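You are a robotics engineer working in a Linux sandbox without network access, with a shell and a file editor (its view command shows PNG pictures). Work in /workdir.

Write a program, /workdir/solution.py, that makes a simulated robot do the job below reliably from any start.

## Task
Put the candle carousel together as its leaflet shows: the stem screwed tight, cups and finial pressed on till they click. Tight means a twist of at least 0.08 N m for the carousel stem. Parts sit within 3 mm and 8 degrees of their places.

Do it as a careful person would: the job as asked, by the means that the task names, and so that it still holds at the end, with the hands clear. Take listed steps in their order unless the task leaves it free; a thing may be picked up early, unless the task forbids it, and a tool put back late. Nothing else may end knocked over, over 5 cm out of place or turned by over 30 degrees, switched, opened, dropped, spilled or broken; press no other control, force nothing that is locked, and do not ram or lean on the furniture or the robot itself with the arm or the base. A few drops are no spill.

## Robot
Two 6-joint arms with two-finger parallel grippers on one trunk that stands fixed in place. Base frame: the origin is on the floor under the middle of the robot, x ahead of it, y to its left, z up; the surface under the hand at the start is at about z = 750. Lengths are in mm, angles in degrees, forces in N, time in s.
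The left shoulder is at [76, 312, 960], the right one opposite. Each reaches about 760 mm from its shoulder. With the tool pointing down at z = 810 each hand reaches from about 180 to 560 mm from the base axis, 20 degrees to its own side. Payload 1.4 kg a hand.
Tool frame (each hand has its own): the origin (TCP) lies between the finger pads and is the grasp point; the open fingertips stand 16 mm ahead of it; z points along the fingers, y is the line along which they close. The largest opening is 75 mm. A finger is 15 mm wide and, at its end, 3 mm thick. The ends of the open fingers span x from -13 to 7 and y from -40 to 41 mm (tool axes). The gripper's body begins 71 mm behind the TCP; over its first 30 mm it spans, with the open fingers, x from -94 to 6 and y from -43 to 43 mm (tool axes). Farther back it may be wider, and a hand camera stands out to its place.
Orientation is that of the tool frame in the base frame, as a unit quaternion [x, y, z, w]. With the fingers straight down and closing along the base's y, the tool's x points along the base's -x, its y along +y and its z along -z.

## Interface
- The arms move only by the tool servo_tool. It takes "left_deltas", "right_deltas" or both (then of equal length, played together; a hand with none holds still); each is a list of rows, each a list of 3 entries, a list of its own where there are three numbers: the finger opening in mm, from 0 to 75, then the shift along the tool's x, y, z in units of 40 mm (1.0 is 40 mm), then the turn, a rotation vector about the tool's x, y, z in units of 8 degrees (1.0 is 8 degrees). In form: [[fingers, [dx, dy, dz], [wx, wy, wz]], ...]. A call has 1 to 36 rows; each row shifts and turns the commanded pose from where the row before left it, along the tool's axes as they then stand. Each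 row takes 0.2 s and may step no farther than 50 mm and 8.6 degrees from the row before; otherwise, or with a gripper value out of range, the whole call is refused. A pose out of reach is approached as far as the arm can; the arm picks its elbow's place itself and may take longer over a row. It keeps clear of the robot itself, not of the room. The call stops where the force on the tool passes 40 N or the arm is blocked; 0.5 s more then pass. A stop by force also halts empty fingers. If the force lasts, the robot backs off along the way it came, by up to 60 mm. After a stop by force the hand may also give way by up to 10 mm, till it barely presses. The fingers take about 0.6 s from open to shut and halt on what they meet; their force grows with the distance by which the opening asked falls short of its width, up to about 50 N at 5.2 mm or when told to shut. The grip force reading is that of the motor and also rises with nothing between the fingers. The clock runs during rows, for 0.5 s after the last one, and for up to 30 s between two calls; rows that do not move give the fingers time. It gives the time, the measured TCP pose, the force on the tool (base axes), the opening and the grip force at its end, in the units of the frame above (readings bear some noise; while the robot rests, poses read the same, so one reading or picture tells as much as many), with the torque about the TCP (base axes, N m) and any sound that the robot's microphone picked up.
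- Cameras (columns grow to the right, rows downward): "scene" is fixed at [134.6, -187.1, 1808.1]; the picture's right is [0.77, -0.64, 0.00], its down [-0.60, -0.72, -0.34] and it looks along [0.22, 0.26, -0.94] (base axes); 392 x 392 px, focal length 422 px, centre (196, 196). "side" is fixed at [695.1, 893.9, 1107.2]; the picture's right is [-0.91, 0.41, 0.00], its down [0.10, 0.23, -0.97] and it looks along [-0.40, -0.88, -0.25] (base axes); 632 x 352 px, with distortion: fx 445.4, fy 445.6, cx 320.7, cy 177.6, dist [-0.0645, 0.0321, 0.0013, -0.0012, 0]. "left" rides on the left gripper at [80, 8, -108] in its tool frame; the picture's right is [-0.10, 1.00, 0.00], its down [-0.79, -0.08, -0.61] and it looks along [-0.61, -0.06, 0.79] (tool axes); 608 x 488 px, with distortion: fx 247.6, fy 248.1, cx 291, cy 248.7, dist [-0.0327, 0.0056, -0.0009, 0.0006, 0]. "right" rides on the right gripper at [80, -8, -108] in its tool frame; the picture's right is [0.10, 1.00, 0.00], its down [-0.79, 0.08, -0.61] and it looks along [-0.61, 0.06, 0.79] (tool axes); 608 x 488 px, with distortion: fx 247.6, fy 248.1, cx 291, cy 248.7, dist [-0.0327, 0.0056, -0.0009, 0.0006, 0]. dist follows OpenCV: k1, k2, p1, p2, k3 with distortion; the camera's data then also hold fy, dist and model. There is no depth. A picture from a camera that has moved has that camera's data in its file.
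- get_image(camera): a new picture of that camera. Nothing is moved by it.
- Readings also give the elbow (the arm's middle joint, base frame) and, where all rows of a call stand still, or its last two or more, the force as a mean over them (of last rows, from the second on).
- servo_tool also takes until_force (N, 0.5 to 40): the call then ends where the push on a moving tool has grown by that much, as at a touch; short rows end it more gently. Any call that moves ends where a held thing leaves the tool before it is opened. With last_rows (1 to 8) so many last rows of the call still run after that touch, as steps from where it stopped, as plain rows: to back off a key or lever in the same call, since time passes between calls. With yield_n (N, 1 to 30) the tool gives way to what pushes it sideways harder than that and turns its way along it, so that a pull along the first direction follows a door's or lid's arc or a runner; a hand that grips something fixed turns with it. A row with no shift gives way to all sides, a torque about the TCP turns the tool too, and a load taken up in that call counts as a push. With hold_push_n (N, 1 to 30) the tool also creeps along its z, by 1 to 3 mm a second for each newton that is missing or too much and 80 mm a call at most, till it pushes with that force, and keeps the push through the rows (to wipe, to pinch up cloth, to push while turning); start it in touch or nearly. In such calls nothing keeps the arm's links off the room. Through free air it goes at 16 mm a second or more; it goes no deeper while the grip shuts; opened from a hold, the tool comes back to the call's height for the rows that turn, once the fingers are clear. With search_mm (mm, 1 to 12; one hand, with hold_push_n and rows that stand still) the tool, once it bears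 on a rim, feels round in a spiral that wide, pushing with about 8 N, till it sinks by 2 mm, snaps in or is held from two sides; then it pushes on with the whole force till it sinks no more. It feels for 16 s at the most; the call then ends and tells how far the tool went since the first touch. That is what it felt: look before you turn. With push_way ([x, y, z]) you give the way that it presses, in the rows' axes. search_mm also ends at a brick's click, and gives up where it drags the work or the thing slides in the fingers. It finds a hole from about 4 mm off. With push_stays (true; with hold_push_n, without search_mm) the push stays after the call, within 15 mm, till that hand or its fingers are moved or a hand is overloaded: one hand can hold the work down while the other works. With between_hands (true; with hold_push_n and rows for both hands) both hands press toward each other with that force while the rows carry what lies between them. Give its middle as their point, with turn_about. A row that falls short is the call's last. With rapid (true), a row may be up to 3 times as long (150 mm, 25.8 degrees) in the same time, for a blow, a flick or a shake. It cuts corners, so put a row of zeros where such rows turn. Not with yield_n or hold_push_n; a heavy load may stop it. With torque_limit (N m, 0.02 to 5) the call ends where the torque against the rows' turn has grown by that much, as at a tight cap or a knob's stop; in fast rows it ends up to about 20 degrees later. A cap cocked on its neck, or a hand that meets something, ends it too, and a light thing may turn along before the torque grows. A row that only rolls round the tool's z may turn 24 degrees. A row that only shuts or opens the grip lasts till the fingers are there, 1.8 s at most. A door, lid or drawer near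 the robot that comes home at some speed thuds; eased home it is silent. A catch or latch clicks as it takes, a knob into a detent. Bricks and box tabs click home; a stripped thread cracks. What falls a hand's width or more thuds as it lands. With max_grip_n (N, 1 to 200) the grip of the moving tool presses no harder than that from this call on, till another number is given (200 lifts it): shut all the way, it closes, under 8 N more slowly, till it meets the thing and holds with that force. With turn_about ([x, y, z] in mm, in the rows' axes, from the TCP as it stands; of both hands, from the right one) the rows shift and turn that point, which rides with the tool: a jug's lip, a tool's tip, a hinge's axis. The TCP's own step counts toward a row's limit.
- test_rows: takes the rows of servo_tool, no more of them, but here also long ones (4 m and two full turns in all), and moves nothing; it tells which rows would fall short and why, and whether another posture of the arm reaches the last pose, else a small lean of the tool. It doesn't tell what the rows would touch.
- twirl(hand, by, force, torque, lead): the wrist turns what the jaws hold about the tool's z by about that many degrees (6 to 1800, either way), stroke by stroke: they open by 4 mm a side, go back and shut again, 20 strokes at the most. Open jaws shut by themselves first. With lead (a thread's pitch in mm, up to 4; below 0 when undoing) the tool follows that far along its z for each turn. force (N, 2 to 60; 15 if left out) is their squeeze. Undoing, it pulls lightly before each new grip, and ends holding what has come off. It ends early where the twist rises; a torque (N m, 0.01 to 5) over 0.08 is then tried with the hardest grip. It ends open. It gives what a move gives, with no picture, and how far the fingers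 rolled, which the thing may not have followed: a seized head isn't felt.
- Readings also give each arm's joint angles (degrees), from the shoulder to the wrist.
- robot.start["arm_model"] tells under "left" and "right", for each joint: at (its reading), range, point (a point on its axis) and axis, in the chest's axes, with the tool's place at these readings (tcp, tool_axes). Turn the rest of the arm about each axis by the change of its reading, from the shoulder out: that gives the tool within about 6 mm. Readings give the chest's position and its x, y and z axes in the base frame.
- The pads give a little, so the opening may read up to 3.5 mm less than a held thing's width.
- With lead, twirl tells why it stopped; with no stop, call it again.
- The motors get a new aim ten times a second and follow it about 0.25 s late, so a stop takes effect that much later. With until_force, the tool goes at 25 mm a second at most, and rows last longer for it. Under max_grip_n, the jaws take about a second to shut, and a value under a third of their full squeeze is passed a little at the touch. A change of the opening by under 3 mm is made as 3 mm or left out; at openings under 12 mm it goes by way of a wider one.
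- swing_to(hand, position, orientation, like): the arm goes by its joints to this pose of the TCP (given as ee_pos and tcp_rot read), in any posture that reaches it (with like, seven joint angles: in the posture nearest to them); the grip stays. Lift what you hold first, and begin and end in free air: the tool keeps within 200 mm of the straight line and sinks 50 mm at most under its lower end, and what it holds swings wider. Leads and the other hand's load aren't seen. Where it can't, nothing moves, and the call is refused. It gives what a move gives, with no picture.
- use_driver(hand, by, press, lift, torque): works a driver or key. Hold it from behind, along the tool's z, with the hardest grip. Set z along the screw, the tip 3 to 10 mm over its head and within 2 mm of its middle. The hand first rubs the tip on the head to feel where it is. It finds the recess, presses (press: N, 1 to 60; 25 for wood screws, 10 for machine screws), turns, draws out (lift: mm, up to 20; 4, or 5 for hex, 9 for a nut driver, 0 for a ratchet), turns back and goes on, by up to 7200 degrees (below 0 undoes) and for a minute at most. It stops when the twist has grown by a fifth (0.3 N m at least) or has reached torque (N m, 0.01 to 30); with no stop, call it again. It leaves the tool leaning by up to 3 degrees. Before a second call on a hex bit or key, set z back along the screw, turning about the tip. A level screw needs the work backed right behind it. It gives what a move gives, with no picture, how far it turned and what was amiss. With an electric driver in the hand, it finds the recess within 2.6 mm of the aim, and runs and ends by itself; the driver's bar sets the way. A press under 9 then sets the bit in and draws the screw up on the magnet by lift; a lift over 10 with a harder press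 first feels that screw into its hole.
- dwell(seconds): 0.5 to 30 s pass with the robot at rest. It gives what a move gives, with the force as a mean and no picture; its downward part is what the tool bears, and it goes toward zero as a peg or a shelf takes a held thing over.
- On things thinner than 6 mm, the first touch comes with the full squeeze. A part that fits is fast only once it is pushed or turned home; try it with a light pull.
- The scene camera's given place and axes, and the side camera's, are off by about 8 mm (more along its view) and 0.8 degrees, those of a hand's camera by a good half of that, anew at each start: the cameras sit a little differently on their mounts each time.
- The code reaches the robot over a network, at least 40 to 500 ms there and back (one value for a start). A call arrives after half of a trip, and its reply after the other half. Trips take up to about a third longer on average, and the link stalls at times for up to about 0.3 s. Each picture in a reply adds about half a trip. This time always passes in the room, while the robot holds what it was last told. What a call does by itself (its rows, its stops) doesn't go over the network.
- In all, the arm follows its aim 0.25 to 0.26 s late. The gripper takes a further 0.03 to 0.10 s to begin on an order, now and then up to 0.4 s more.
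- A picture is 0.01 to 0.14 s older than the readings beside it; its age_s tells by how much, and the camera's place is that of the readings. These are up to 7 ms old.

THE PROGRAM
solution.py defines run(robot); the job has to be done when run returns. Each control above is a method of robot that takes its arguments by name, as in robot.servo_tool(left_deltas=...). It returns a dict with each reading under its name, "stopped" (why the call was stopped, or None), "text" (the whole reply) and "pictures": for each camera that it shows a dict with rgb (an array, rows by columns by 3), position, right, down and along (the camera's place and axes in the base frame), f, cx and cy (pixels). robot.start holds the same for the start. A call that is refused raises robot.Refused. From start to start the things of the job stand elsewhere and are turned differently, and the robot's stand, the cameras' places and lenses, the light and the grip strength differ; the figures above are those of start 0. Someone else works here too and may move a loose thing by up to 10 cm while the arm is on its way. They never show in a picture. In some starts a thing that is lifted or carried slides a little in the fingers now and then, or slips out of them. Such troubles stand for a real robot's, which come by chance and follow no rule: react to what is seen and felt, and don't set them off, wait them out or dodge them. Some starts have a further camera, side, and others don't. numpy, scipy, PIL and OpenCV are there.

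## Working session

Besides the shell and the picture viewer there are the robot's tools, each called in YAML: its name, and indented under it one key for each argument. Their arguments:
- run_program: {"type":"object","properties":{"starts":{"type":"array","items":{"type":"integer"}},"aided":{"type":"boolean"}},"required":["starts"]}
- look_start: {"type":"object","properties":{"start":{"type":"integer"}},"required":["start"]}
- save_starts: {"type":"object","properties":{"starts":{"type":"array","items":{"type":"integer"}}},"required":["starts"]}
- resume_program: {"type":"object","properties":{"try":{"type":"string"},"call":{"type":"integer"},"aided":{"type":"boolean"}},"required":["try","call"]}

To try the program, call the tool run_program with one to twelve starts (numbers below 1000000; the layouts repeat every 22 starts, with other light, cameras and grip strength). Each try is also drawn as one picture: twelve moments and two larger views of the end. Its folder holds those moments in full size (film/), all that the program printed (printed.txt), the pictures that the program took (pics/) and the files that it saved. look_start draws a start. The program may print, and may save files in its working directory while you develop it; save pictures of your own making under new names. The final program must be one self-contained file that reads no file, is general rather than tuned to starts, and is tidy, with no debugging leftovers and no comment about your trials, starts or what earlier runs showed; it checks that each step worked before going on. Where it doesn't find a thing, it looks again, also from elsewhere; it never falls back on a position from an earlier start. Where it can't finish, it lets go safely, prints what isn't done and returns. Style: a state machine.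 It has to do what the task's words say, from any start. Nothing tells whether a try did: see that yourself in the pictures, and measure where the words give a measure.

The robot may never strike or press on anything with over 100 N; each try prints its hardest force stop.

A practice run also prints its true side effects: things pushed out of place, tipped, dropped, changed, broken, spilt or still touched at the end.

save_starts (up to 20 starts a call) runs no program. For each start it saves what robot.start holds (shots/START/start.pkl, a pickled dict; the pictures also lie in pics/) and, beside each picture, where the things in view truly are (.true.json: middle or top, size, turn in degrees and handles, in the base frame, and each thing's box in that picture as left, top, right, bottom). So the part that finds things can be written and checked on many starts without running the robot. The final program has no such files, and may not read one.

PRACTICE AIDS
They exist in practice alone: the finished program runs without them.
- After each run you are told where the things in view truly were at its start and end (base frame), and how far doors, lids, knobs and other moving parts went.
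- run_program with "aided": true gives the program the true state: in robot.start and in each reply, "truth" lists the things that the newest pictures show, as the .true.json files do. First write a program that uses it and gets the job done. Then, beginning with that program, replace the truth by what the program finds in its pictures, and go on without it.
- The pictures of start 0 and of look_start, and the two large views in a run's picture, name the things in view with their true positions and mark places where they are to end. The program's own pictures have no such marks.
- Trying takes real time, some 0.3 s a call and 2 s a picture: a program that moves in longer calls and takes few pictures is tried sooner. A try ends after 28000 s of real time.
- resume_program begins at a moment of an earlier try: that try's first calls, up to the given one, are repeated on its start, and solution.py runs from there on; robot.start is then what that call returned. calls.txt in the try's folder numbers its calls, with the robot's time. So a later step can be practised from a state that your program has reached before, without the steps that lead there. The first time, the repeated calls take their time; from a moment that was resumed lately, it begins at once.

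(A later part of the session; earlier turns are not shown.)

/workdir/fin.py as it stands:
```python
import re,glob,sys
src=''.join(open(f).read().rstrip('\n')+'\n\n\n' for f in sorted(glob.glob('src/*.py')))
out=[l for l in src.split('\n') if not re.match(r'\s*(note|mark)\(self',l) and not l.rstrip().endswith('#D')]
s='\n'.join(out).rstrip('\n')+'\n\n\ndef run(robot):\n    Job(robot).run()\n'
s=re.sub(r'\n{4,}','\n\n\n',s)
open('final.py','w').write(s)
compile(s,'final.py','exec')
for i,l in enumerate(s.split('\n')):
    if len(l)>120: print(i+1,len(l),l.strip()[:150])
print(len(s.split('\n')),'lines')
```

resume_program:
  try: "056_start134"
  call: 802
  aided: true

```text
start 134: the program ran to its end; ended at 1970 s after 41 calls; force stops 0; side effects: none; picture: runs/057_start134/film.png
truly, at the start (base frame, mm): carousel plinth middle [484.0, 50.0, 766.0], turned -90.0 degrees; carousel candle middle [422.0, 325.0, 798.0], turned 90.0 degrees; carousel candle middle [512.0, 325.0, 798.0], turned 90.0 degrees; carousel candle middle [422.0, 375.0, 798.0], turned 90.0 degrees; carousel candle middle [512.0, 375.0, 798.0], turned 90.0 degrees; wooden fir tree middle [507.0, -275.0, 795.0], turned -90.0 degrees; wooden fir tree middle [427.0, -225.0, 795.0], turned -90.0 degrees; vane wheel middle [467.0, -145.0, 776.0], turned -90.0 degrees; candle cup middle [429.0, 161.0, 765.0], turned 57.0 degrees; candle cup middle [492.0, 191.0, 780.0], turned 171.0 degrees; candle cup middle [427.0, 270.0, 780.0], turned 90.0 degrees; candle cup middle [507.0, 270.0, 780.0], turned 90.0 degrees; carousel stem middle [427.0, -275.0, 836.0], turned -90.0 degrees; finial middle [371.0, -253.0, 758.0], turned 169.0 degrees; trimmings board middle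 [467.0, -195.0, 762.0], turned -180.0 degrees; candle board middle [467.0, 295.0, 767.0], turned 0.0 degrees
truly, at the end (base frame, mm): carousel plinth middle [481.0, 51.0, 766.0], turned -95.0 degrees; carousel candle middle [524.0, 0.0, 815.0], turned 46.0 degrees; carousel candle middle [429.0, 8.0, 815.0], turned 77.0 degrees; carousel candle middle [533.0, 96.0, 815.0], turned 16.0 degrees; carousel candle middle [438.0, 104.0, 815.0], turned 87.0 degrees; wooden fir tree middle [475.0, -18.0, 799.0], turned -43.0 degrees; wooden fir tree middle [487.0, 121.0, 799.0], turned -33.0 degrees; vane wheel middle [481.0, 52.0, 891.0], turned -57.0 degrees; candle cup middle [429.0, 8.0, 784.0], turned 120.0 degrees; candle cup middle [525.0, -1.0, 784.0], turned 158.0 degrees; candle cup middle [437.0, 103.0, 784.0], turned -114.0 degrees; candle cup middle [533.0, 95.0, 784.0], turned -82.0 degrees; carousel stem middle [481.0, 51.0, 841.0], turned -3.0 degrees; finial middle [481.0, 51.0, 917.0], turned -118.0 degrees; candle board middle [467.0, 295.0, 767.0], turned 0.0 degrees; trimmings board middle [467.0, -195.0, 762.0], turned 180.0 degrees
```

```bash
cd /workdir; cut -c1-190 runs/057_start134/out.txt | head -40
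```

```text
802 > survey cpu 1
802 > choose cpu 1
802 choose finial [ 372. -242.  759.] 90 r c64 l-59 a13 50/35>36/59 seat 64 
802 > sight cpu 19
806  target finial 0.74 [-0.5 -0.8  1.  -0.7  0.1 -0.7] T [371, -253, 758] 169 90 P [481, 51] -95
806 > grasp cpu 20
810 anchor trimmings board 0.91 [ 2.3 -2.6 -1.  -0.1  0.1 -0.1] 
810  above 0.74 [ 0.5 -0.7  1.  -0.1  0.   0.5] T [371, -253, 758] 169 90 P [481, 51] -95
816 grip 14.6 58.1 
817 > carry cpu 21
819 > watch cpu 22
822 gauge m [0.72 0.81 0.48] miss [ 2.25  6.92 27.78] lean [-0.57 -0.76] own [ 1.3 -2.4 -1.2] tilt [0.6, 0.6] T [483, 59, 944] -116 1 P [481, 51] -95
826 trim 0.31 [ 0.82  0.73 17.19] 
830 gauge m [0.79 0.78 0.6 ] miss [-0.13 -0.42  0.93] lean [0.36 1.74] own [-1.7 -1.2 -0.7] tilt [0.4, 0.6] T [481, 52, 918] -117 3 P [481, 51] -95
830 > press cpu 31
831 press 13 [0.46 0.14 1.26] None None 
832 press 17 [0.63 0.37 0.36] None snap 
832 > release cpu 31
Fitted: finial
835 > choose cpu 31
835 > review cpu 31
842 check tree 0.84 126 [ 0.1 -0.3 -0.1  0.4  0.6 -0. ] T [487, 121, 799] -33 0 P [481, 51] -95
842 check tree 0.73 120 [ 0.2 -1.   0.1 -0.2  0.9  0. ] T [475, -18, 799] -43 0 P [481, 51] -95
842 check candle 0.83 91 [-0.2 -0.8  0.9 -0.7  1.  -0. ] T [533, 96, 815] 16 0 P [481, 51] -95
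842 check candle 0.78 99 [-0.9 -0.9  0.6 -0.4  1.1 -0. ] T [524, 0, 815] 46 0 P [481, 51] -95
842 check candle 0.9 142 [ 1.2 -0.4  0.8 -0.3 -0.6  0. ] T [438, 104, 815] 87 0 P [481, 51] -95
842 check candle 0.85 150 [-0.  -0.2  0.3  0.3  0.4 -0. ] T [429, 8, 815] 77 0 P [481, 51] -95
The carousel is put together.
end cpu 45.827217669
```

```bash
cd /workdir; export OMP_NUM_THREADS=1; python fin.py; diff final_v2.py final.py; grep -n "note(\|mark(\|#D\|truth\|open(" final.py; python -m pyflakes final.py 2>/dev/null; cp final.py solution.py; cp final.py final_v3.py; md5sum solution.py
```

```text
2404 lines
966a967,971
>     def spread(self, opening):
>         """Sets the empty fingers while the arm rests, since its ways are planned for the fingers as they stand."""
>         if opening != self.opening:
>             self.grip(opening, pause=5)
> 
1259,1261c1264,1266
<     def clearance(self, hand, tool, obstacles, limb=None):
<         """How far the hand, and the limb behind it, are from the ground and from the obstacles."""
<         local = apply(inverse(tool), obstacles[:, :3])
---
>     def gaps(self, hand, tool, obstacles, limb=None):
>         """How far the hand is from the ground, and how far it and the limb behind it are from the obstacles."""
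>         local, gap = apply(inverse(tool), obstacles[:, :3]), 40
1263d1267
<         gap = min(self.above_ground(apply(tool, hand.points) + self.GRAZE * Z).min(), 40)
1269c1273,1276
<         return gap + self.slack
---
>         return np.array([self.above_ground(apply(tool, hand.points) + self.GRAZE * Z).min(), gap]) + self.slack
> 
>     def clearance(self, hand, tool, obstacles, limb=None):
>         return self.gaps(hand, tool, obstacles, limb).min()
1478c1485,1486
<         gap = min(gap, self.scene.clearance(hand, tool, self.obstacles, arm.chain.limb(arm.chain.solve(tool))))
---
>         joints = arm.chain.solve(tool)
>         gap = min(gap, self.scene.clearance(hand, tool, self.obstacles, arm.chain.limb(joints)))
1480c1488,1489
<         blind, points = cdist(sight, self.obstacles[:, :3]).min() < 10, apply(tool, hand.points)
---
>         blind, arc = cdist(sight, self.obstacles[:, :3]).min() < 10, arm.rates(ORIGIN, joints)[1]
>         points = np.vstack([apply(tool, hand.points) + height * arc / arc[2] for height in (0, 6, 12)])
1571c1580
<         partner, hand = arm.partner, hand_at(arm.side, 75)
---
>         partner, hand, shut = arm.partner, hand_at(arm.side, 75), hand_at(arm.side, 0)
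1578c1587,1588
<                 if self.scene.clearance(hand, tools[i], obstacles, arm.chain.limb(arm.chain.solve(tools[i]))) > 18:
---
>                 limb = arm.chain.limb(arm.chain.solve(tools[i]))
>                 if all(self.scene.clearance(each, tools[i], obstacles, limb) > 18 for each in (hand, shut)):
1609c1619
<         """By how much a way keeps more than the wanted distance, which is least near its ends."""
---
>         """By how much a way keeps more than the wanted distances, which are least near its ends."""
1612,1613c1622,1623
<         gap = lambda joints, tool: self.scene.clearance(arm.body, tool, obstacles, arm.chain.limb(joints))
<         ends = [(tool[:3, 3], gap(joints, tool)) for joints in (waypoints[0], waypoints[-1])
---
>         gaps = lambda joints, tool: self.scene.gaps(arm.body, tool, obstacles, arm.chain.limb(joints))
>         ends = [(tool[:3, 3], gaps(joints, tool)) for joints in (waypoints[0], waypoints[-1])
1618,1619c1628,1629
<             wanted = min(22, *(own - 2 + 0.1 * length(tool[:3, 3] - place) for place, own in ends))
<             spare = min(spare, gap(joints, tool) - wanted)
---
>             wanted = np.minimum(*(own - 2 + 0.1 * length(tool[:3, 3] - place) for place, own in ends)).clip(max=22)
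>             spare = min(spare, *(gaps(joints, tool) - wanted))
1721,1722c1731,1732
<     def lift(self, by):
<         """Raises the working hand: straight up, or by the shoulder where that is out of reach."""
---
>     def lift(self, by, more=0):
>         """Raises the working hand straight up, by more if it can; by the shoulder if it is out of reach."""
1724,1725c1734,1738
<         way = np.array(arm.line(arm.tool, shifted(arm.tool, by * Z), 8))
<         arm.steer(way if arm.chain.margin(way).min() > -2 else [arm.raised(arm.links, arm.measured[2, 3] + by)])
---
>         for rise in np.arange(more, -1, -30) + by:
>             way = np.array(arm.line(arm.tool, shifted(arm.tool, rise * Z), 8))
>             if arm.chain.margin(way).min() > -2:
>                 return arm.steer(way)
>         return arm.steer([arm.raised(arm.links, arm.measured[2, 3] + by)])
1740d1752
<             arm.opening = 75.0
1741a1754
>             arm.spread(75)
1991c2004,2005
<         self.lift(40 * (self.arm.tool[2, 3] < 960))
---
>         if self.arm.tool[2, 3] < 960:
>             self.lift(40, 90)
2057c2071
<         arm.opening = self.move.hold.opening
---
>         arm.spread(self.move.hold.opening)
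2107c2121,2124
<             self.see_held([arm.look()])
---
>             view = arm.look()
>             with contextlib.suppress(Trouble):
>                 self.see_held([view])
>             self.confirm_hold()
2271c2288
<                 arm.opening = STEMS.opening + 6
---
>                 arm.spread(STEMS.opening + 6)
689:    """How an arm's readings differ from the truth: joint offsets, sag and the camera's mount."""
5f5c029b7b5c8029eca441e2685f90d2  solution.py
```

run_program:
  starts: [145,146,147,148,149,150,151,152,153,154,155]
  aided: false

```text
start 145: the program ran to its end; ended at 1838 s after 804 calls; force stops 0; side effects: none; picture: runs/058_start145/film.png
truly, at the start (base frame, mm): carousel plinth middle [484.0, 50.0, 766.0], turned -90.0 degrees; carousel candle middle [422.0, 325.0, 798.0], turned 90.0 degrees; carousel candle middle [512.0, 325.0, 798.0], turned 90.0 degrees; carousel candle middle [422.0, 375.0, 798.0], turned 90.0 degrees; carousel candle middle [512.0, 375.0, 798.0], turned 90.0 degrees; wooden fir tree middle [482.0, -233.0, 795.0], turned -57.0 degrees; wooden fir tree middle [427.0, -225.0, 795.0], turned -90.0 degrees; vane wheel middle [476.0, -114.0, 776.0], turned 85.0 degrees; candle cup middle [444.0, 170.0, 766.0], turned 9.0 degrees; candle cup middle [507.0, 210.0, 780.0], turned 90.0 degrees; candle cup middle [428.0, 237.0, 780.0], turned -104.0 degrees; candle cup middle [507.0, 270.0, 780.0], turned 90.0 degrees; carousel stem middle [427.0, -275.0, 836.0], turned -90.0 degrees; finial middle [581.0, -235.0, 758.0], turned 21.0 degrees; trimmings board middle [467.0, -195.0, 762.0], turned -180.0 degrees; blue gym shorts middle [370.0, 748.0, 785.0], its own corners (two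 of the hem, then the upper outer ends) [[401.0, 791.0, 755.0], [303.0, 771.0, 755.0], [304.0, 809.0, 774.0], [380.0, 858.0, 756.0]], the middle of its top edge [284.0, 746.0, 807.0], 21% lying open
truly, at the end (base frame, mm): carousel plinth middle [483.0, 50.0, 766.0], turned -93.0 degrees; carousel candle middle [533.0, 95.0, 815.0], turned 30.0 degrees; carousel candle middle [438.0, 100.0, 815.0], turned 54.0 degrees; carousel candle middle [528.0, -1.0, 815.0], turned 50.0 degrees; carousel candle middle [433.0, 4.0, 815.0], turned 45.0 degrees; wooden fir tree middle [479.0, -20.0, 799.0], turned -22.0 degrees; wooden fir tree middle [487.0, 120.0, 799.0], turned -85.0 degrees; vane wheel middle [483.0, 50.0, 891.0], turned 74.0 degrees; candle cup middle [432.0, 4.0, 784.0], turned 80.0 degrees; candle cup middle [528.0, -1.0, 784.0], turned 47.0 degrees; candle cup middle [533.0, 95.0, 784.0], turned -128.0 degrees; candle cup middle [438.0, 100.0, 784.0], turned -82.0 degrees; carousel stem middle [483.0, 50.0, 841.0], turned -6.0 degrees; finial middle [483.0, 50.0, 917.0], turned 51.0 degrees; candle board middle [467.0, 295.0, 767.0], turned 0.0 degrees; trimmings board middle [467.0, -195.0, 762.0], turned -180.0 degrees
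The stem is tight after 1464 degrees, at a twist of 0.41 N m.
Fitted: stem
Fitted: cup
Fitted: cup
Fitted: cup
Fitted: cup
Fitted: tree
Fitted: tree
Fitted: candle
Fitted: candle
Fitted: candle
Fitted: candle
Fitted: vane wheel
grasp: the fingers have missed the finial
Fitted: finial
The carousel is put together.

start 146: the program ran to its end; ended at 1841 s after 780 calls; force stops 0; side effects: none; picture: runs/058_start146/film.png
truly, at the start (base frame, mm): carousel plinth middle [552.0, 53.0, 766.0], turned -177.0 degrees; carousel candle middle [472.0, 325.0, 798.0], turned 90.0 degrees; carousel candle middle [562.0, 325.0, 798.0], turned 90.0 degrees; carousel candle middle [472.0, 375.0, 798.0], turned 90.0 degrees; carousel candle middle [562.0, 375.0, 798.0], turned 90.0 degrees; wooden fir tree middle [557.0, -275.0, 795.0], turned -90.0 degrees; wooden fir tree middle [477.0, -225.0, 795.0], turned -90.0 degrees; vane wheel middle [497.0, -119.0, 776.0], turned -89.0 degrees; candle cup middle [456.0, 203.0, 780.0], turned 126.0 degrees; candle cup middle [557.0, 210.0, 780.0], turned 90.0 degrees; candle cup middle [477.0, 270.0, 780.0], turned 90.0 degrees; candle cup middle [557.0, 270.0, 780.0], turned 90.0 degrees; carousel stem middle [477.0, -275.0, 836.0], turned -90.0 degrees; finial middle [586.0, -190.0, 774.0], turned 116.0 degrees; blue gym shorts middle [420.0, 748.0, 785.0], its own corners (two of the hem, then the upper outer ends) [[451.0, 791.0, 755.0], [353.0, 771.0, 755.0], [354.0, 809.0, 774.0], [430.0, 858.0, 756.0]], the middle of its top edge [334.0, 746.0, 807.0], 21% lying open; shallow washing basket middle [410.0, 740.0, 772.0], turned 0.0 degrees
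truly, at the end (base frame, mm): carousel plinth middle [554.0, 56.0, 766.0], turned -179.0 degrees; carousel candle middle [507.0, 8.0, 815.0], turned 51.0 degrees; carousel candle middle [602.0, 104.0, 815.0], turned 30.0 degrees; carousel candle middle [603.0, 8.0, 815.0], turned 100.0 degrees; carousel candle middle [506.0, 103.0, 815.0], turned 61.0 degrees; wooden fir tree middle [485.0, 55.0, 799.0], turned -69.0 degrees; wooden fir tree middle [625.0, 56.0, 799.0], turned -99.0 degrees; vane wheel middle [555.0, 56.0, 891.0], turned -84.0 degrees; candle cup middle [601.0, 104.0, 784.0], turned 96.0 degrees; candle cup middle [506.0, 103.0, 784.0], turned -78.0 degrees; candle cup middle [603.0, 8.0, 784.0], turned 109.0 degrees; candle cup middle [507.0, 7.0, 784.0], turned 51.0 degrees; carousel stem middle [554.0, 56.0, 841.0], turned -20.0 degrees; finial middle [554.0, 56.0, 917.0], turned -175.0 degrees; candle board middle [517.0, 295.0, 767.0], turned 0.0 degrees; trimmings board middle [517.0, -195.0, 762.0], turned 180.0 degrees
truly, parts that move: green mailer right front ear turns from 90 (shut) to 0 (open) degrees: -0 at the start, -0 to -0 on the way, -0 at the end; green mailer front wall turns from 90 (shut) to 0 (open) degrees: 0 at the start, 0 to 0 on the way, 0 at the end
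The stem is tight after 1500 degrees, at a twist of 0.16 N m.
Fitted: stem
Fitted: cup
Fitted: cup
Fitted: cup
Fitted: cup
Fitted: tree
Fitted: tree
Fitted: candle
Fitted: candle
Fitted: candle
Fitted: candle
Fitted: vane wheel
Fitted: finial
The carousel is put together.

start 147: the program ran to its end; ended at 1943 s after 839 calls; force stops 0; side effects: none; picture: runs/058_start147/film.png
truly, at the start (base frame, mm): carousel plinth middle [490.0, -50.0, 766.0], turned -90.0 degrees; carousel candle middle [472.0, 225.0, 798.0], turned 90.0 degrees; carousel candle middle [562.0, 225.0, 798.0], turned 90.0 degrees; carousel candle middle [472.0, 275.0, 798.0], turned 90.0 degrees; carousel candle middle [562.0, 275.0, 798.0], turned 90.0 degrees; wooden fir tree middle [654.0, -298.0, 763.0], turned 95.0 degrees; wooden fir tree middle [477.0, -325.0, 795.0], turned -90.0 degrees; vane wheel middle [517.0, -245.0, 776.0], turned -90.0 degrees; candle cup middle [493.0, 105.0, 780.0], turned -120.0 degrees; candle cup middle [557.0, 110.0, 780.0], turned 90.0 degrees; candle cup middle [477.0, 170.0, 780.0], turned 90.0 degrees; candle cup middle [557.0, 170.0, 780.0], turned 90.0 degrees; carousel stem middle [477.0, -375.0, 836.0], turned -90.0 degrees; finial middle [614.0, -288.0, 758.0], turned 35.0 degrees; trimmings board middle [517.0, -295.0, 762.0], turned -180.0 degrees; blue gym shorts middle [420.0, 648.0, 785.0], its own corners (two of the hem, then the upper outer ends) [[451.0, 691.0, 755.0], [353.0, 671.0, 755.0], [354.0, 709.0, 774.0], [430.0, 758.0, 756.0]], the middle of its top edge [334.0, 646.0, 807.0], 21% lying open
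truly, at the end (base frame, mm): carousel plinth middle [488.0, -51.0, 766.0], turned -92.0 degrees; carousel candle middle [535.0, -101.0, 815.0], turned 86.0 degrees; carousel candle middle [539.0, -5.0, 815.0], turned 27.0 degrees; carousel candle middle [439.0, -97.0, 815.0], turned 45.0 degrees; carousel candle middle [443.0, -1.0, 815.0], turned 36.0 degrees; wooden fir tree middle [486.0, -121.0, 799.0], turned 76.0 degrees; wooden fir tree middle [492.0, 19.0, 799.0], turned -103.0 degrees; vane wheel middle [489.0, -51.0, 891.0], turned -56.0 degrees; candle cup middle [538.0, -5.0, 784.0], turned -135.0 degrees; candle cup middle [438.0, -97.0, 784.0], turned 61.0 degrees; candle cup middle [534.0, -101.0, 784.0], turned 74.0 degrees; candle cup middle [442.0, -1.0, 784.0], turned -76.0 degrees; carousel stem middle [488.0, -51.0, 841.0], turned 6.0 degrees; finial middle [488.0, -51.0, 917.0], turned 153.0 degrees; trimmings board middle [517.0, -295.0, 762.0], turned -180.0 degrees; blue gym shorts middle [420.0, 648.0, 785.0], its own corners (two of the hem, then the upper outer ends) [[451.0, 691.0, 755.0], [353.0, 671.0, 755.0], [354.0, 709.0, 774.0], [430.0, 758.0, 756.0]], the middle of its top edge [334.0, 646.0, 807.0], 21% lying open
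The stem is tight after 1476 degrees, at a twist of 0.43 N m.
Fitted: stem
Fitted: cup
Fitted: cup
Fitted: cup
Fitted: cup
Fitted: tree
Fitted: tree
Fitted: candle
Fitted: candle
Fitted: candle
Fitted: candle
Fitted: vane wheel
grasp: the finial is lost
Fitted: finial
The carousel is put together.

start 148: the program ran to its end; ended at 1843 s after 802 calls; force stops 0; side effects: none; picture: runs/058_start148/film.png
truly, at the start (base frame, mm): carousel plinth middle [518.0, 49.0, 766.0], turned -80.0 degrees; carousel candle middle [422.0, 325.0, 798.0], turned 90.0 degrees; carousel candle middle [512.0, 325.0, 798.0], turned 90.0 degrees; carousel candle middle [422.0, 375.0, 798.0], turned 90.0 degrees; carousel candle middle [512.0, 375.0, 798.0], turned 90.0 degrees; wooden fir tree middle [507.0, -275.0, 795.0], turned -90.0 degrees; wooden fir tree middle [427.0, -225.0, 795.0], turned -90.0 degrees; vane wheel middle [467.0, -145.0, 776.0], turned -90.0 degrees; candle cup middle [427.0, 210.0, 780.0], turned 90.0 degrees; candle cup middle [473.0, 206.0, 780.0], turned -171.0 degrees; candle cup middle [427.0, 270.0, 780.0], turned 90.0 degrees; candle cup middle [507.0, 270.0, 780.0], turned 90.0 degrees; carousel stem middle [427.0, -275.0, 836.0], turned -90.0 degrees; finial middle [379.0, -238.0, 758.0], turned -171.0 degrees; trimmings board middle [467.0, -195.0, 762.0], turned -180.0 degrees; candle board middle [467.0, 295.0, 767.0], turned 0.0 degrees
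truly, at the end (base frame, mm): carousel plinth middle [518.0, 49.0, 766.0], turned -82.0 degrees; carousel candle middle [464.0, 90.0, 815.0], turned 119.0 degrees; carousel candle middle [572.0, 8.0, 815.0], turned 58.0 degrees; carousel candle middle [477.0, -5.0, 815.0], turned 38.0 degrees; carousel candle middle [559.0, 103.0, 815.0], turned 39.0 degrees; wooden fir tree middle [509.0, 118.0, 799.0], turned -81.0 degrees; wooden fir tree middle [528.0, -21.0, 799.0], turned -80.0 degrees; vane wheel middle [519.0, 49.0, 891.0], turned -90.0 degrees; candle cup middle [572.0, 8.0, 784.0], turned 88.0 degrees; candle cup middle [477.0, -5.0, 784.0], turned 36.0 degrees; candle cup middle [559.0, 103.0, 784.0], turned -91.0 degrees; candle cup middle [464.0, 90.0, 784.0], turned 58.0 degrees; carousel stem middle [518.0, 49.0, 841.0], turned -12.0 degrees; finial middle [518.0, 49.0, 917.0], turned -96.0 degrees; candle board middle [467.0, 295.0, 767.0], turned 0.0 degrees; trimmings board middle [467.0, -195.0, 762.0], turned 180.0 degrees
The stem is tight after 1500 degrees, at a twist of 0.18 N m.
Fitted: stem
Fitted: cup
Fitted: cup
Fitted: cup
Fitted: cup
Fitted: tree
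Fitted: tree
Fitted: candle
Fitted: candle
Fitted: candle
Fitted: candle
Fitted: vane wheel
grasp: the fingers have missed the finial
Fitted: finial
The carousel is put together.

start 149: the program ran to its end; ended at 1881 s after 837 calls; force stops 0; side effects: none; picture: runs/058_start149/film.png
truly, at the start (base frame, mm): carousel plinth middle [554.0, -48.0, 766.0], turned -85.0 degrees; carousel candle middle [472.0, 225.0, 798.0], turned 90.0 degrees; carousel candle middle [562.0, 225.0, 798.0], turned 90.0 degrees; carousel candle middle [472.0, 275.0, 798.0], turned 90.0 degrees; carousel candle middle [562.0, 275.0, 798.0], turned 90.0 degrees; wooden fir tree middle [568.0, -370.0, 795.0], turned -60.0 degrees; wooden fir tree middle [477.0, -325.0, 795.0], turned -90.0 degrees; vane wheel middle [517.0, -245.0, 776.0], turned -90.0 degrees; candle cup middle [491.0, 172.0, 780.0], turned 77.0 degrees; candle cup middle [557.0, 110.0, 780.0], turned 90.0 degrees; candle cup middle [416.0, 155.0, 764.0], turned -155.0 degrees; candle cup middle [556.0, 180.0, 780.0], turned 136.0 degrees; carousel stem middle [477.0, -375.0, 836.0], turned -90.0 degrees; finial middle [516.0, -339.0, 774.0], turned -94.0 degrees; blue gym shorts middle [420.0, 648.0, 785.0], its own corners (two of the hem, then the upper outer ends) [[451.0, 691.0, 755.0], [353.0, 671.0, 755.0], [354.0, 709.0, 774.0], [430.0, 758.0, 756.0]], the middle of its top edge [334.0, 646.0, 807.0], 21% lying open; shallow washing basket middle [410.0, 640.0, 772.0], turned 0.0 degrees
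truly, at the end (base frame, mm): carousel plinth middle [553.0, -47.0, 766.0], turned -88.0 degrees; carousel candle middle [603.0, -94.0, 815.0], turned 83.0 degrees; carousel candle middle [507.0, -96.0, 815.0], turned 54.0 degrees; carousel candle middle [600.0, 2.0, 815.0], turned 52.0 degrees; carousel candle middle [504.0, 0.0, 815.0], turned 54.0 degrees; wooden fir tree middle [551.0, 23.0, 799.0], turned -68.0 degrees; wooden fir tree middle [555.0, -117.0, 799.0], turned -77.0 degrees; vane wheel middle [553.0, -46.0, 891.0], turned -101.0 degrees; candle cup middle [602.0, -93.0, 784.0], turned 66.0 degrees; candle cup middle [599.0, 3.0, 784.0], turned 72.0 degrees; candle cup middle [503.0, 0.0, 784.0], turned 60.0 degrees; candle cup middle [506.0, -96.0, 784.0], turned 48.0 degrees; carousel stem middle [553.0, -47.0, 841.0], turned -8.0 degrees; finial middle [553.0, -47.0, 917.0], turned -168.0 degrees; trimmings board middle [517.0, -295.0, 762.0], turned 180.0 degrees; blue gym shorts middle [420.0, 648.0, 785.0], its own corners (two of the hem, then the upper outer ends) [[451.0, 691.0, 755.0], [353.0, 671.0, 755.0], [354.0, 709.0, 774.0], [430.0, 758.0, 756.0]], the middle of its top edge [334.0, 646.0, 807.0], 21% lying open
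The stem is tight after 1488 degrees, at a twist of 0.38 N m.
Fitted: stem
Fitted: cup
Fitted: cup
Fitted: cup
Fitted: cup
Fitted: tree
enter: the plinth is not where it was
Fitted: tree
Fitted: candle
Fitted: candle
Fitted: candle
Fitted: candle
Fitted: vane wheel
Fitted: finial
The carousel is put together.

start 150: the program ran to its end; ended at 2085 s after 863 calls; force stops 0; side effects: none; picture: runs/058_start150/film.png
truly, at the start (base frame, mm): carousel plinth middle [471.0, 95.0, 766.0], turned 179.0 degrees; carousel candle middle [471.0, 380.0, 798.0], turned 91.0 degrees; carousel candle middle [561.0, 382.0, 798.0], turned 91.0 degrees; carousel candle middle [470.0, 430.0, 798.0], turned 91.0 degrees; carousel candle middle [560.0, 432.0, 798.0], turned 91.0 degrees; wooden fir tree middle [642.0, -49.0, 763.0], turned 91.0 degrees; wooden fir tree middle [513.0, -159.0, 795.0], turned 111.0 degrees; vane wheel middle [493.0, -71.0, 776.0], turned -3.0 degrees; candle cup middle [500.0, 267.0, 780.0], turned 175.0 degrees; candle cup middle [555.0, 243.0, 780.0], turned 67.0 degrees; candle cup middle [428.0, 265.0, 766.0], turned -110.0 degrees; candle cup middle [558.0, 327.0, 780.0], turned 91.0 degrees; carousel stem middle [477.0, -225.0, 836.0], turned -90.0 degrees; finial middle [605.0, -258.0, 758.0], turned -162.0 degrees; candle board middle [517.0, 351.0, 767.0], turned 1.0 degrees; blue gym shorts middle [420.0, 798.0, 785.0], its own corners (two of the hem, then the upper outer ends) [[451.0, 841.0, 755.0], [353.0, 821.0, 755.0], [354.0, 859.0, 774.0], [430.0, 908.0, 756.0]], the middle of its top edge [334.0, 796.0, 807.0], 21% lying open
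truly, at the end (base frame, mm): carousel plinth middle [469.0, 97.0, 766.0], turned 174.0 degrees; carousel candle middle [511.0, 44.0, 815.0], turned 76.0 degrees; carousel candle middle [416.0, 54.0, 815.0], turned 44.0 degrees; carousel candle middle [426.0, 149.0, 815.0], turned 55.0 degrees; carousel candle middle [522.0, 139.0, 815.0], turned 14.0 degrees; wooden fir tree middle [400.0, 104.0, 799.0], turned 136.0 degrees; wooden fir tree middle [539.0, 89.0, 799.0], turned 56.0 degrees; vane wheel middle [469.0, 96.0, 891.0], turned -17.0 degrees; candle cup middle [522.0, 139.0, 784.0], turned 0.0 degrees; candle cup middle [511.0, 44.0, 784.0], turned -159.0 degrees; candle cup middle [416.0, 54.0, 784.0], turned 142.0 degrees; candle cup middle [426.0, 150.0, 784.0], turned -93.0 degrees; carousel stem middle [469.0, 97.0, 841.0], turned -36.0 degrees; finial middle [469.0, 97.0, 917.0], turned -60.0 degrees; candle board middle [517.0, 351.0, 767.0], turned 1.0 degrees; trimmings board middle [517.0, -145.0, 762.0], turned 180.0 degrees
The stem is tight after 1476 degrees, at a twist of 0.36 N m.
Fitted: stem
Fitted: cup
Fitted: cup
Fitted: cup
Fitted: cup
Fitted: tree
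Fitted: tree
Fitted: candle
Fitted: candle
Fitted: candle
Fitted: candle
Fitted: vane wheel
Fitted: finial
The carousel is put together.

start 151: the program ran to its end; ended at 1878 s after 861 calls; force stops 0; side effects: none; picture: runs/058_start151/film.png
truly, at the start (base frame, mm): carousel plinth middle [490.0, 116.0, 766.0], turned -167.0 degrees; carousel candle middle [467.0, 393.0, 798.0], turned 94.0 degrees; carousel candle middle [557.0, 399.0, 798.0], turned 94.0 degrees; carousel candle middle [464.0, 443.0, 798.0], turned 94.0 degrees; carousel candle middle [554.0, 449.0, 798.0], turned 94.0 degrees; wooden fir tree middle [530.0, -216.0, 795.0], turned -143.0 degrees; wooden fir tree middle [477.0, -175.0, 795.0], turned -90.0 degrees; vane wheel middle [517.0, -95.0, 776.0], turned -90.0 degrees; candle cup middle [474.0, 260.0, 780.0], turned 13.0 degrees; candle cup middle [505.0, 329.0, 780.0], turned 103.0 degrees; candle cup middle [453.0, 341.0, 780.0], turned 96.0 degrees; candle cup middle [555.0, 344.0, 780.0], turned 94.0 degrees; carousel stem middle [477.0, -225.0, 836.0], turned -90.0 degrees; finial middle [583.0, -191.0, 774.0], turned 39.0 degrees; candle board middle [514.0, 366.0, 767.0], turned 4.0 degrees; blue gym shorts middle [420.0, 798.0, 785.0], its own corners (two of the hem, then the upper outer ends) [[451.0, 841.0, 755.0], [353.0, 821.0, 755.0], [354.0, 859.0, 774.0], [430.0, 908.0, 756.0]], the middle of its top edge [334.0, 796.0, 807.0], 21% lying open
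truly, at the end (base frame, mm): carousel plinth middle [489.0, 116.0, 766.0], turned -170.0 degrees; carousel candle middle [451.0, 62.0, 815.0], turned -38.0 degrees; carousel candle middle [434.0, 155.0, 815.0], turned 62.0 degrees; carousel candle middle [545.0, 77.0, 815.0], turned 62.0 degrees; carousel candle middle [529.0, 172.0, 815.0], turned 53.0 degrees; wooden fir tree middle [421.0, 104.0, 799.0], turned -114.0 degrees; wooden fir tree middle [559.0, 128.0, 799.0], turned -121.0 degrees; vane wheel middle [490.0, 116.0, 891.0], turned -80.0 degrees; candle cup middle [529.0, 172.0, 784.0], turned -157.0 degrees; candle cup middle [450.0, 61.0, 784.0], turned -21.0 degrees; candle cup middle [545.0, 77.0, 784.0], turned 63.0 degrees; candle cup middle [434.0, 156.0, 784.0], turned -106.0 degrees; carousel stem middle [489.0, 116.0, 841.0], turned -11.0 degrees; finial middle [489.0, 116.0, 917.0], turned -84.0 degrees; candle board middle [514.0, 366.0, 767.0], turned 4.0 degrees; trimmings board middle [517.0, -145.0, 762.0], turned -180.0 degrees
The stem is tight after 1500 degrees, at a twist of 0.16 N m.
Fitted: stem
Fitted: cup
Fitted: cup
Fitted: cup
Fitted: cup
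Fitted: tree
Fitted: tree
Fitted: candle
Fitted: candle
Fitted: candle
Fitted: candle
Fitted: vane wheel
Fitted: finial
The carousel is put together.

start 152: the program ran to its end; ended at 1865 s after 778 calls; force stops 0; side effects: none; picture: runs/058_start152/film.png
truly, at the start (base frame, mm): carousel plinth middle [534.0, 0.0, 766.0], turned -90.0 degrees; carousel candle middle [472.0, 275.0, 798.0], turned 90.0 degrees; carousel candle middle [562.0, 275.0, 798.0], turned 90.0 degrees; carousel candle middle [472.0, 325.0, 798.0], turned 90.0 degrees; carousel candle middle [562.0, 325.0, 798.0], turned 90.0 degrees; wooden fir tree middle [557.0, -325.0, 795.0], turned -90.0 degrees; wooden fir tree middle [477.0, -275.0, 795.0], turned -90.0 degrees; vane wheel middle [472.0, -177.0, 776.0], turned -23.0 degrees; candle cup middle [477.0, 160.0, 780.0], turned 90.0 degrees; candle cup middle [540.0, 120.0, 766.0], turned -178.0 degrees; candle cup middle [507.0, 222.0, 780.0], turned 94.0 degrees; candle cup middle [557.0, 220.0, 780.0], turned 90.0 degrees; carousel stem middle [477.0, -325.0, 836.0], turned -90.0 degrees; finial middle [576.0, -272.0, 774.0], turned 106.0 degrees; blue gym shorts middle [420.0, 698.0, 785.0], its own corners (two of the hem, then the upper outer ends) [[451.0, 741.0, 755.0], [353.0, 721.0, 755.0], [354.0, 759.0, 774.0], [430.0, 808.0, 756.0]], the middle of its top edge [334.0, 696.0, 807.0], 21% lying open; shallow washing basket middle [410.0, 690.0, 772.0], turned 0.0 degrees
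truly, at the end (base frame, mm): carousel plinth middle [532.0, 1.0, 766.0], turned -94.0 degrees; carousel candle middle [577.0, -50.0, 815.0], turned 88.0 degrees; carousel candle middle [482.0, -43.0, 815.0], turned 57.0 degrees; carousel candle middle [584.0, 46.0, 815.0], turned 35.0 degrees; carousel candle middle [489.0, 53.0, 815.0], turned 66.0 degrees; wooden fir tree middle [537.0, 71.0, 799.0], turned -73.0 degrees; wooden fir tree middle [527.0, -69.0, 799.0], turned -45.0 degrees; vane wheel middle [533.0, 0.0, 891.0], turned -29.0 degrees; candle cup middle [584.0, 45.0, 784.0], turned 67.0 degrees; candle cup middle [481.0, -43.0, 784.0], turned 37.0 degrees; candle cup middle [577.0, -50.0, 784.0], turned 62.0 degrees; candle cup middle [488.0, 52.0, 784.0], turned -77.0 degrees; carousel stem middle [532.0, 1.0, 841.0], turned -15.0 degrees; finial middle [532.0, 1.0, 917.0], turned 133.0 degrees; candle board middle [517.0, 245.0, 767.0], turned 0.0 degrees; trimmings board middle [517.0, -245.0, 762.0], turned -180.0 degrees
The stem is tight after 1464 degrees, at a twist of 0.43 N m.
Fitted: stem
Fitted: cup
Fitted: cup
Fitted: cup
Fitted: cup
Fitted: tree
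Fitted: tree
Fitted: candle
Fitted: candle
Fitted: candle
Fitted: candle
Fitted: vane wheel
Fitted: finial
The carousel is put together.

start 153: the program ran to its end; ended at 4908 s after 2026 calls; force stops 0; side effects: none; picture: runs/058_start153/film.png
truly, at the start (base frame, mm): carousel plinth middle [516.0, -51.0, 766.0], turned -85.0 degrees; carousel candle middle [422.0, 225.0, 798.0], turned 90.0 degrees; carousel candle middle [512.0, 225.0, 798.0], turned 90.0 degrees; carousel candle middle [422.0, 275.0, 798.0], turned 90.0 degrees; carousel candle middle [512.0, 275.0, 798.0], turned 90.0 degrees; wooden fir tree middle [487.0, -374.0, 795.0], turned -169.0 degrees; wooden fir tree middle [352.0, -277.0, 763.0], turned -89.0 degrees; vane wheel middle [473.0, -223.0, 776.0], turned 177.0 degrees; candle cup middle [377.0, 113.0, 766.0], turned 130.0 degrees; candle cup middle [473.0, 109.0, 780.0], turned 93.0 degrees; candle cup middle [427.0, 170.0, 780.0], turned 90.0 degrees; candle cup middle [507.0, 170.0, 780.0], turned 90.0 degrees; carousel stem middle [427.0, -375.0, 836.0], turned -90.0 degrees; finial middle [507.0, -325.0, 781.0], turned -90.0 degrees; blue gym shorts middle [370.0, 648.0, 785.0], its own corners (two of the hem, then the upper outer ends) [[401.0, 691.0, 755.0], [303.0, 671.0, 755.0], [304.0, 709.0, 774.0], [380.0, 758.0, 756.0]], the middle of its top edge [284.0, 646.0, 807.0], 21% lying open; shallow washing basket middle [360.0, 640.0, 772.0], turned 0.0 degrees
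truly, at the end (base frame, mm): carousel plinth middle [511.0, -51.0, 766.0], turned -93.0 degrees; carousel candle middle [561.0, -6.0, 815.0], turned 37.0 degrees; carousel candle middle [466.0, 0.0, 815.0], turned 55.0 degrees; carousel candle middle [557.0, -101.0, 815.0], turned 77.0 degrees; carousel candle middle [461.0, -96.0, 815.0], turned 65.0 degrees; wooden fir tree middle [514.0, 19.0, 799.0], turned -171.0 degrees; wooden fir tree middle [507.0, -121.0, 799.0], turned 58.0 degrees; vane wheel middle [511.0, -51.0, 891.0], turned -172.0 degrees; candle cup middle [460.0, -96.0, 784.0], turned -141.0 degrees; candle cup middle [556.0, -101.0, 784.0], turned 92.0 degrees; candle cup middle [561.0, -5.0, 784.0], turned 58.0 degrees; candle cup middle [465.0, 0.0, 784.0], turned 58.0 degrees; carousel stem middle [511.0, -51.0, 841.0], turned -23.0 degrees; finial middle [511.0, -51.0, 917.0], turned -34.0 degrees; trimmings board middle [467.0, -295.0, 762.0], turned -180.0 degrees; blue gym shorts middle [370.0, 648.0, 785.0], its own corners (two of the hem, then the upper outer ends) [[401.0, 691.0, 755.0], [303.0, 671.0, 755.0], [304.0, 709.0, 774.0], [380.0, 758.0, 756.0]], the middle of its top edge [284.0, 646.0, 807.0], 21% lying open
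The stem is tight after 1476 degrees, at a twist of 0.31 N m.
Fitted: stem
Fitted: cup
Fitted: cup
Fitted: cup
press: the cup is not seen in the fingers
press: the cup is not seen in the fingers
grasp: stopped in row 3 (right hand): the held thing left the tool; the commanded pose is now the measured one
grasp: the fingers have missed the cup
Fitted: cup
Fitted: tree
Fitted: tree
Fitted: candle
Fitted: candle
Fitted: candle
Fitted: candle
Fitted: vane wheel
Fitted: finial
The carousel is put together.

start 154: the program ran to its end; ended at 2203 s after 882 calls; force stops 0; side effects: none; picture: runs/058_start154/film.png
truly, at the start (base frame, mm): carousel plinth middle [484.0, 50.0, 766.0], turned -90.0 degrees; carousel candle middle [422.0, 325.0, 798.0], turned 90.0 degrees; carousel candle middle [512.0, 325.0, 798.0], turned 90.0 degrees; carousel candle middle [422.0, 375.0, 798.0], turned 90.0 degrees; carousel candle middle [512.0, 375.0, 798.0], turned 90.0 degrees; wooden fir tree middle [331.0, -255.0, 763.0], turned -90.0 degrees; wooden fir tree middle [427.0, -225.0, 795.0], turned -90.0 degrees; vane wheel middle [467.0, -145.0, 776.0], turned -90.0 degrees; candle cup middle [403.0, 188.0, 780.0], turned 44.0 degrees; candle cup middle [507.0, 210.0, 780.0], turned 90.0 degrees; candle cup middle [427.0, 270.0, 780.0], turned 90.0 degrees; candle cup middle [507.0, 270.0, 780.0], turned 90.0 degrees; carousel stem middle [427.0, -275.0, 836.0], turned -90.0 degrees; finial middle [586.0, -259.0, 758.0], turned 179.0 degrees; candle board middle [467.0, 295.0, 767.0], turned 0.0 degrees; trimmings board middle [467.0, -195.0, 762.0], turned -180.0 degrees
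truly, at the end (base frame, mm): carousel plinth middle [484.0, 51.0, 766.0], turned -91.0 degrees; carousel candle middle [532.0, 2.0, 815.0], turned 50.0 degrees; carousel candle middle [435.0, 4.0, 815.0], turned 61.0 degrees; carousel candle middle [437.0, 100.0, 815.0], turned 20.0 degrees; carousel candle middle [533.0, 98.0, 815.0], turned 30.0 degrees; wooden fir tree middle [482.0, -20.0, 799.0], turned -21.0 degrees; wooden fir tree middle [485.0, 120.0, 799.0], turned -91.0 degrees; vane wheel middle [484.0, 50.0, 891.0], turned -58.0 degrees; candle cup middle [531.0, 2.0, 784.0], turned 32.0 degrees; candle cup middle [437.0, 100.0, 784.0], turned 80.0 degrees; candle cup middle [533.0, 98.0, 784.0], turned -90.0 degrees; candle cup middle [435.0, 4.0, 784.0], turned 10.0 degrees; carousel stem middle [484.0, 51.0, 841.0], turned -11.0 degrees; finial middle [484.0, 51.0, 917.0], turned 115.0 degrees; candle board middle [467.0, 295.0, 767.0], turned 0.0 degrees; trimmings board middle [467.0, -195.0, 762.0], turned 180.0 degrees
The stem is tight after 1572 degrees, at a twist of 0.08 N m.
Fitted: stem
Fitted: cup
Fitted: cup
Fitted: cup
Fitted: cup
Fitted: tree
Fitted: tree
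Fitted: candle
Fitted: candle
Fitted: candle
Fitted: candle
Fitted: vane wheel
Fitted: finial
The carousel is put together.

start 155: the program ran to its end; ended at 1987 s after 775 calls; force stops 0; side effects: none; picture: runs/058_start155/film.png
truly, at the start (base frame, mm): carousel plinth middle [496.0, 41.0, 766.0], turned -88.0 degrees; carousel candle middle [422.0, 325.0, 798.0], turned 90.0 degrees; carousel candle middle [512.0, 325.0, 798.0], turned 90.0 degrees; carousel candle middle [422.0, 375.0, 798.0], turned 90.0 degrees; carousel candle middle [512.0, 375.0, 798.0], turned 90.0 degrees; wooden fir tree middle [480.0, -269.0, 795.0], turned 127.0 degrees; wooden fir tree middle [427.0, -225.0, 795.0], turned -90.0 degrees; vane wheel middle [467.0, -145.0, 776.0], turned -90.0 degrees; candle cup middle [453.0, 192.0, 780.0], turned 163.0 degrees; candle cup middle [401.0, 240.0, 780.0], turned -173.0 degrees; candle cup middle [450.0, 286.0, 780.0], turned 174.0 degrees; candle cup middle [507.0, 270.0, 780.0], turned 90.0 degrees; carousel stem middle [427.0, -275.0, 836.0], turned -90.0 degrees; finial middle [374.0, -253.0, 758.0], turned 138.0 degrees; trimmings board middle [467.0, -195.0, 762.0], turned -180.0 degrees; candle board middle [467.0, 295.0, 767.0], turned 0.0 degrees
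truly, at the end (base frame, mm): carousel plinth middle [496.0, 41.0, 766.0], turned -89.0 degrees; carousel candle middle [448.0, 89.0, 815.0], turned 91.0 degrees; carousel candle middle [449.0, -7.0, 815.0], turned 51.0 degrees; carousel candle middle [544.0, 91.0, 815.0], turned 21.0 degrees; carousel candle middle [545.0, -5.0, 815.0], turned 61.0 degrees; wooden fir tree middle [498.0, -29.0, 799.0], turned 159.0 degrees; wooden fir tree middle [496.0, 111.0, 799.0], turned -78.0 degrees; vane wheel middle [497.0, 41.0, 891.0], turned -79.0 degrees; candle cup middle [545.0, -6.0, 784.0], turned 164.0 degrees; candle cup middle [543.0, 90.0, 784.0], turned -112.0 degrees; candle cup middle [448.0, 89.0, 784.0], turned -31.0 degrees; candle cup middle [449.0, -7.0, 784.0], turned -28.0 degrees; carousel stem middle [496.0, 41.0, 841.0], turned -9.0 degrees; finial middle [496.0, 41.0, 917.0], turned -56.0 degrees; candle board middle [467.0, 295.0, 767.0], turned 0.0 degrees; trimmings board middle [467.0, -195.0, 762.0], turned -180.0 degrees
The stem is tight after 1500 degrees, at a twist of 0.28 N m.
Fitted: stem
Fitted: cup
Fitted: cup
Fitted: cup
Fitted: cup
Fitted: tree
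Fitted: tree
Fitted: candle
Fitted: candle
Fitted: candle
Fitted: candle
Fitted: vane wheel
Fitted: finial
The carousel is put together.
```

```bash
cd /workdir; md5sum solution.py final_v3.py; d=runs/058_start153; awk '{printf "%s:%s ", $1, substr($4,1,3)} NR%40==0 {print " t="$2}' $d/calls.txt | sed 's/[0-9]*:ser/s/g; s/[0-9]*:get/G/g; s/[0-9]*:swi/w/g' | tr -d ' ' | cat -n | head -60
```

```text
5f5c029b7b5c8029eca441e2685f90d2  solution.py
5f5c029b7b5c8029eca441e2685f90d2  final_v3.py
     1	sssGsGsGsGsGsGsGssGsGsGsGsGsGsGssGssGsGst=152.4
     2	GssGssGsssssssGGsssssssssssGGsGGssGGsGGst=251.2
     3	ssssssssGGssGGsGGsssGGsssGGsGGsssssGGsGGt=325.7
     4	sGsswsGssssssssGsssGsssssGsssGsssGsswsGst=412.9
     5	ssssssGsssGsssssssssssssGsswsGssssGsssGst=491.5
     6	sssGsssGsssssGsswsGssGsssGsssssGsssGsssst=585.5
     7	GsssGssGsswsGssGsssGssGsssGsssGsssGssGsst=683.7
     8	wsGsssssGsssGsssssssssGsssGssssGsswsGssGt=770.3
     9	sssGssssssssssssGsssGssGsGsGsGsGsswsGssGt=845.8
    10	sGsGsGsGsssGssssGsGsGGGsssssGssGsssssssst=928.0
    11	swsssGGsGGsssssssGGsssssswsGssGssssssssst=1020.9
    12	sssssssGGssssssssGGssGGsGGssssssGGssssswt=1105.0
    13	ssGssGssssssswsssGGsssssGGssssssssGssGsst=1241.7
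    14	sssssssssswsssssssssssssssssssGssGsssssst=1334.5
    15	ssssssGGsswsGGssssssssGGssGGsGGsssGGsssGt=1439.7
    16	GssGGsssssssGGsssssGGssssGGsGGssssssGGsst=1537.5
    17	sssGGssGGsswssGssssssssssGsssGsssssswssst=1668.7
    18	sGGsssssssssGGsssGGssGGssssGGssssssssssGt=1750.8
    19	GssGGsGGssssssGGsGGsssGGsGGssssssssssGGst=1825.5
    20	ssssGGssGGsGGssssGGsssssGGssGGswsGsGsssst=1925.3
    21	ssssGsssGsssssssssGGssssGGsssssssssGGssst=2043.2
    22	GGssssssGGssssGGsssssGGsswsswsGsGssssssst=2145.2
    23	sssGsssGsssssssswsssGGssssssssssssGGsssGt=2248.4
    24	GssGGsssGGssssssssGGssGGssssGGsssGGswssst=2352.1
    25	GGsssssssssGGssGGssssssssGGssGGsswsGsGsst=2432.9
    26	ssssssssssssssssGswsGssssssssssssssGGssst=2524.4
    27	ssssssGGsGGssGGssssssssssGGsGGssGGsGGswst=2597.2
    28	sGGssssGGsssGGsssGGssssssssGGsssssGGssGGt=2689.9
    29	sGGssssssGGsssssGGssGGsswsGsGsssssssssGst=2790.1
    30	ssGssssssssssswsssGGssssssssssssGGsGGssGt=2886.0
    31	GsssssssssGGsGGssGGsssssssssGGsGGssssGGst=2975.7
    32	GGssssssGGsGGssGGssssssGGsGGssGGsGGssssst=3041.6
    33	sssGGsGGssssGGsGGsssssGGsGGssGGsssssGGsGt=3131.6
    34	GssGGwswssGsssssssssssssssssssGswssGsssst=3231.7
    35	sssssssssssssGsGsGssGssssssssssssssssssst=3356.8
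    36	sssssssssswssGssGsssssssssssssssssGsGwsGt=3495.6
    37	sGssGssssssssssssGssssssswsssGswsGsssssst=3599.0
    38	sssssGGsssssssGGssssssswssGssGsssssssssGt=3722.4
    39	GsGGsssssssssGGssGGsssGGswssGssGsssssssst=3825.5
    40	GGssssssGGsGGssGGsGGssssssGGsGGssGGsssGGt=3891.7
    41	wsssGssGsssssssssGGssssssssssGGssGGsssGGt=3989.8
    42	wssGssGsssssssssssssGGsssssssssGGssGGssst=4086.8
    43	GGwssGssGssssssssssssssGGsssssssssssssGGt=4179.1
    44	ssGGsssGGswssGssGsssssssssGGsGGssssssssst=4280.5
    45	sGGssGGsssGGwssGssGssssssssssGGsssssGGsst=4386.1
    46	GGsssGGswssGssGssssssssssssGGssssGGssssst=4504.7
    47	ssssssGGsGGssGGsGGssssssssssGGsGGssGGsGGt=4576.0
    48	sssssssssssGGsssGGssssssssssssssssGGssGGt=4652.2
    49	wsGGsGGsssssssGGsssGGssGGsGGssssssGGsGGst=4728.4
    50	ssGGswsGssssssssssssssssssGssGssssssswsst=4839.7
    51	GGssssssssssGGssssssGsssGs
```

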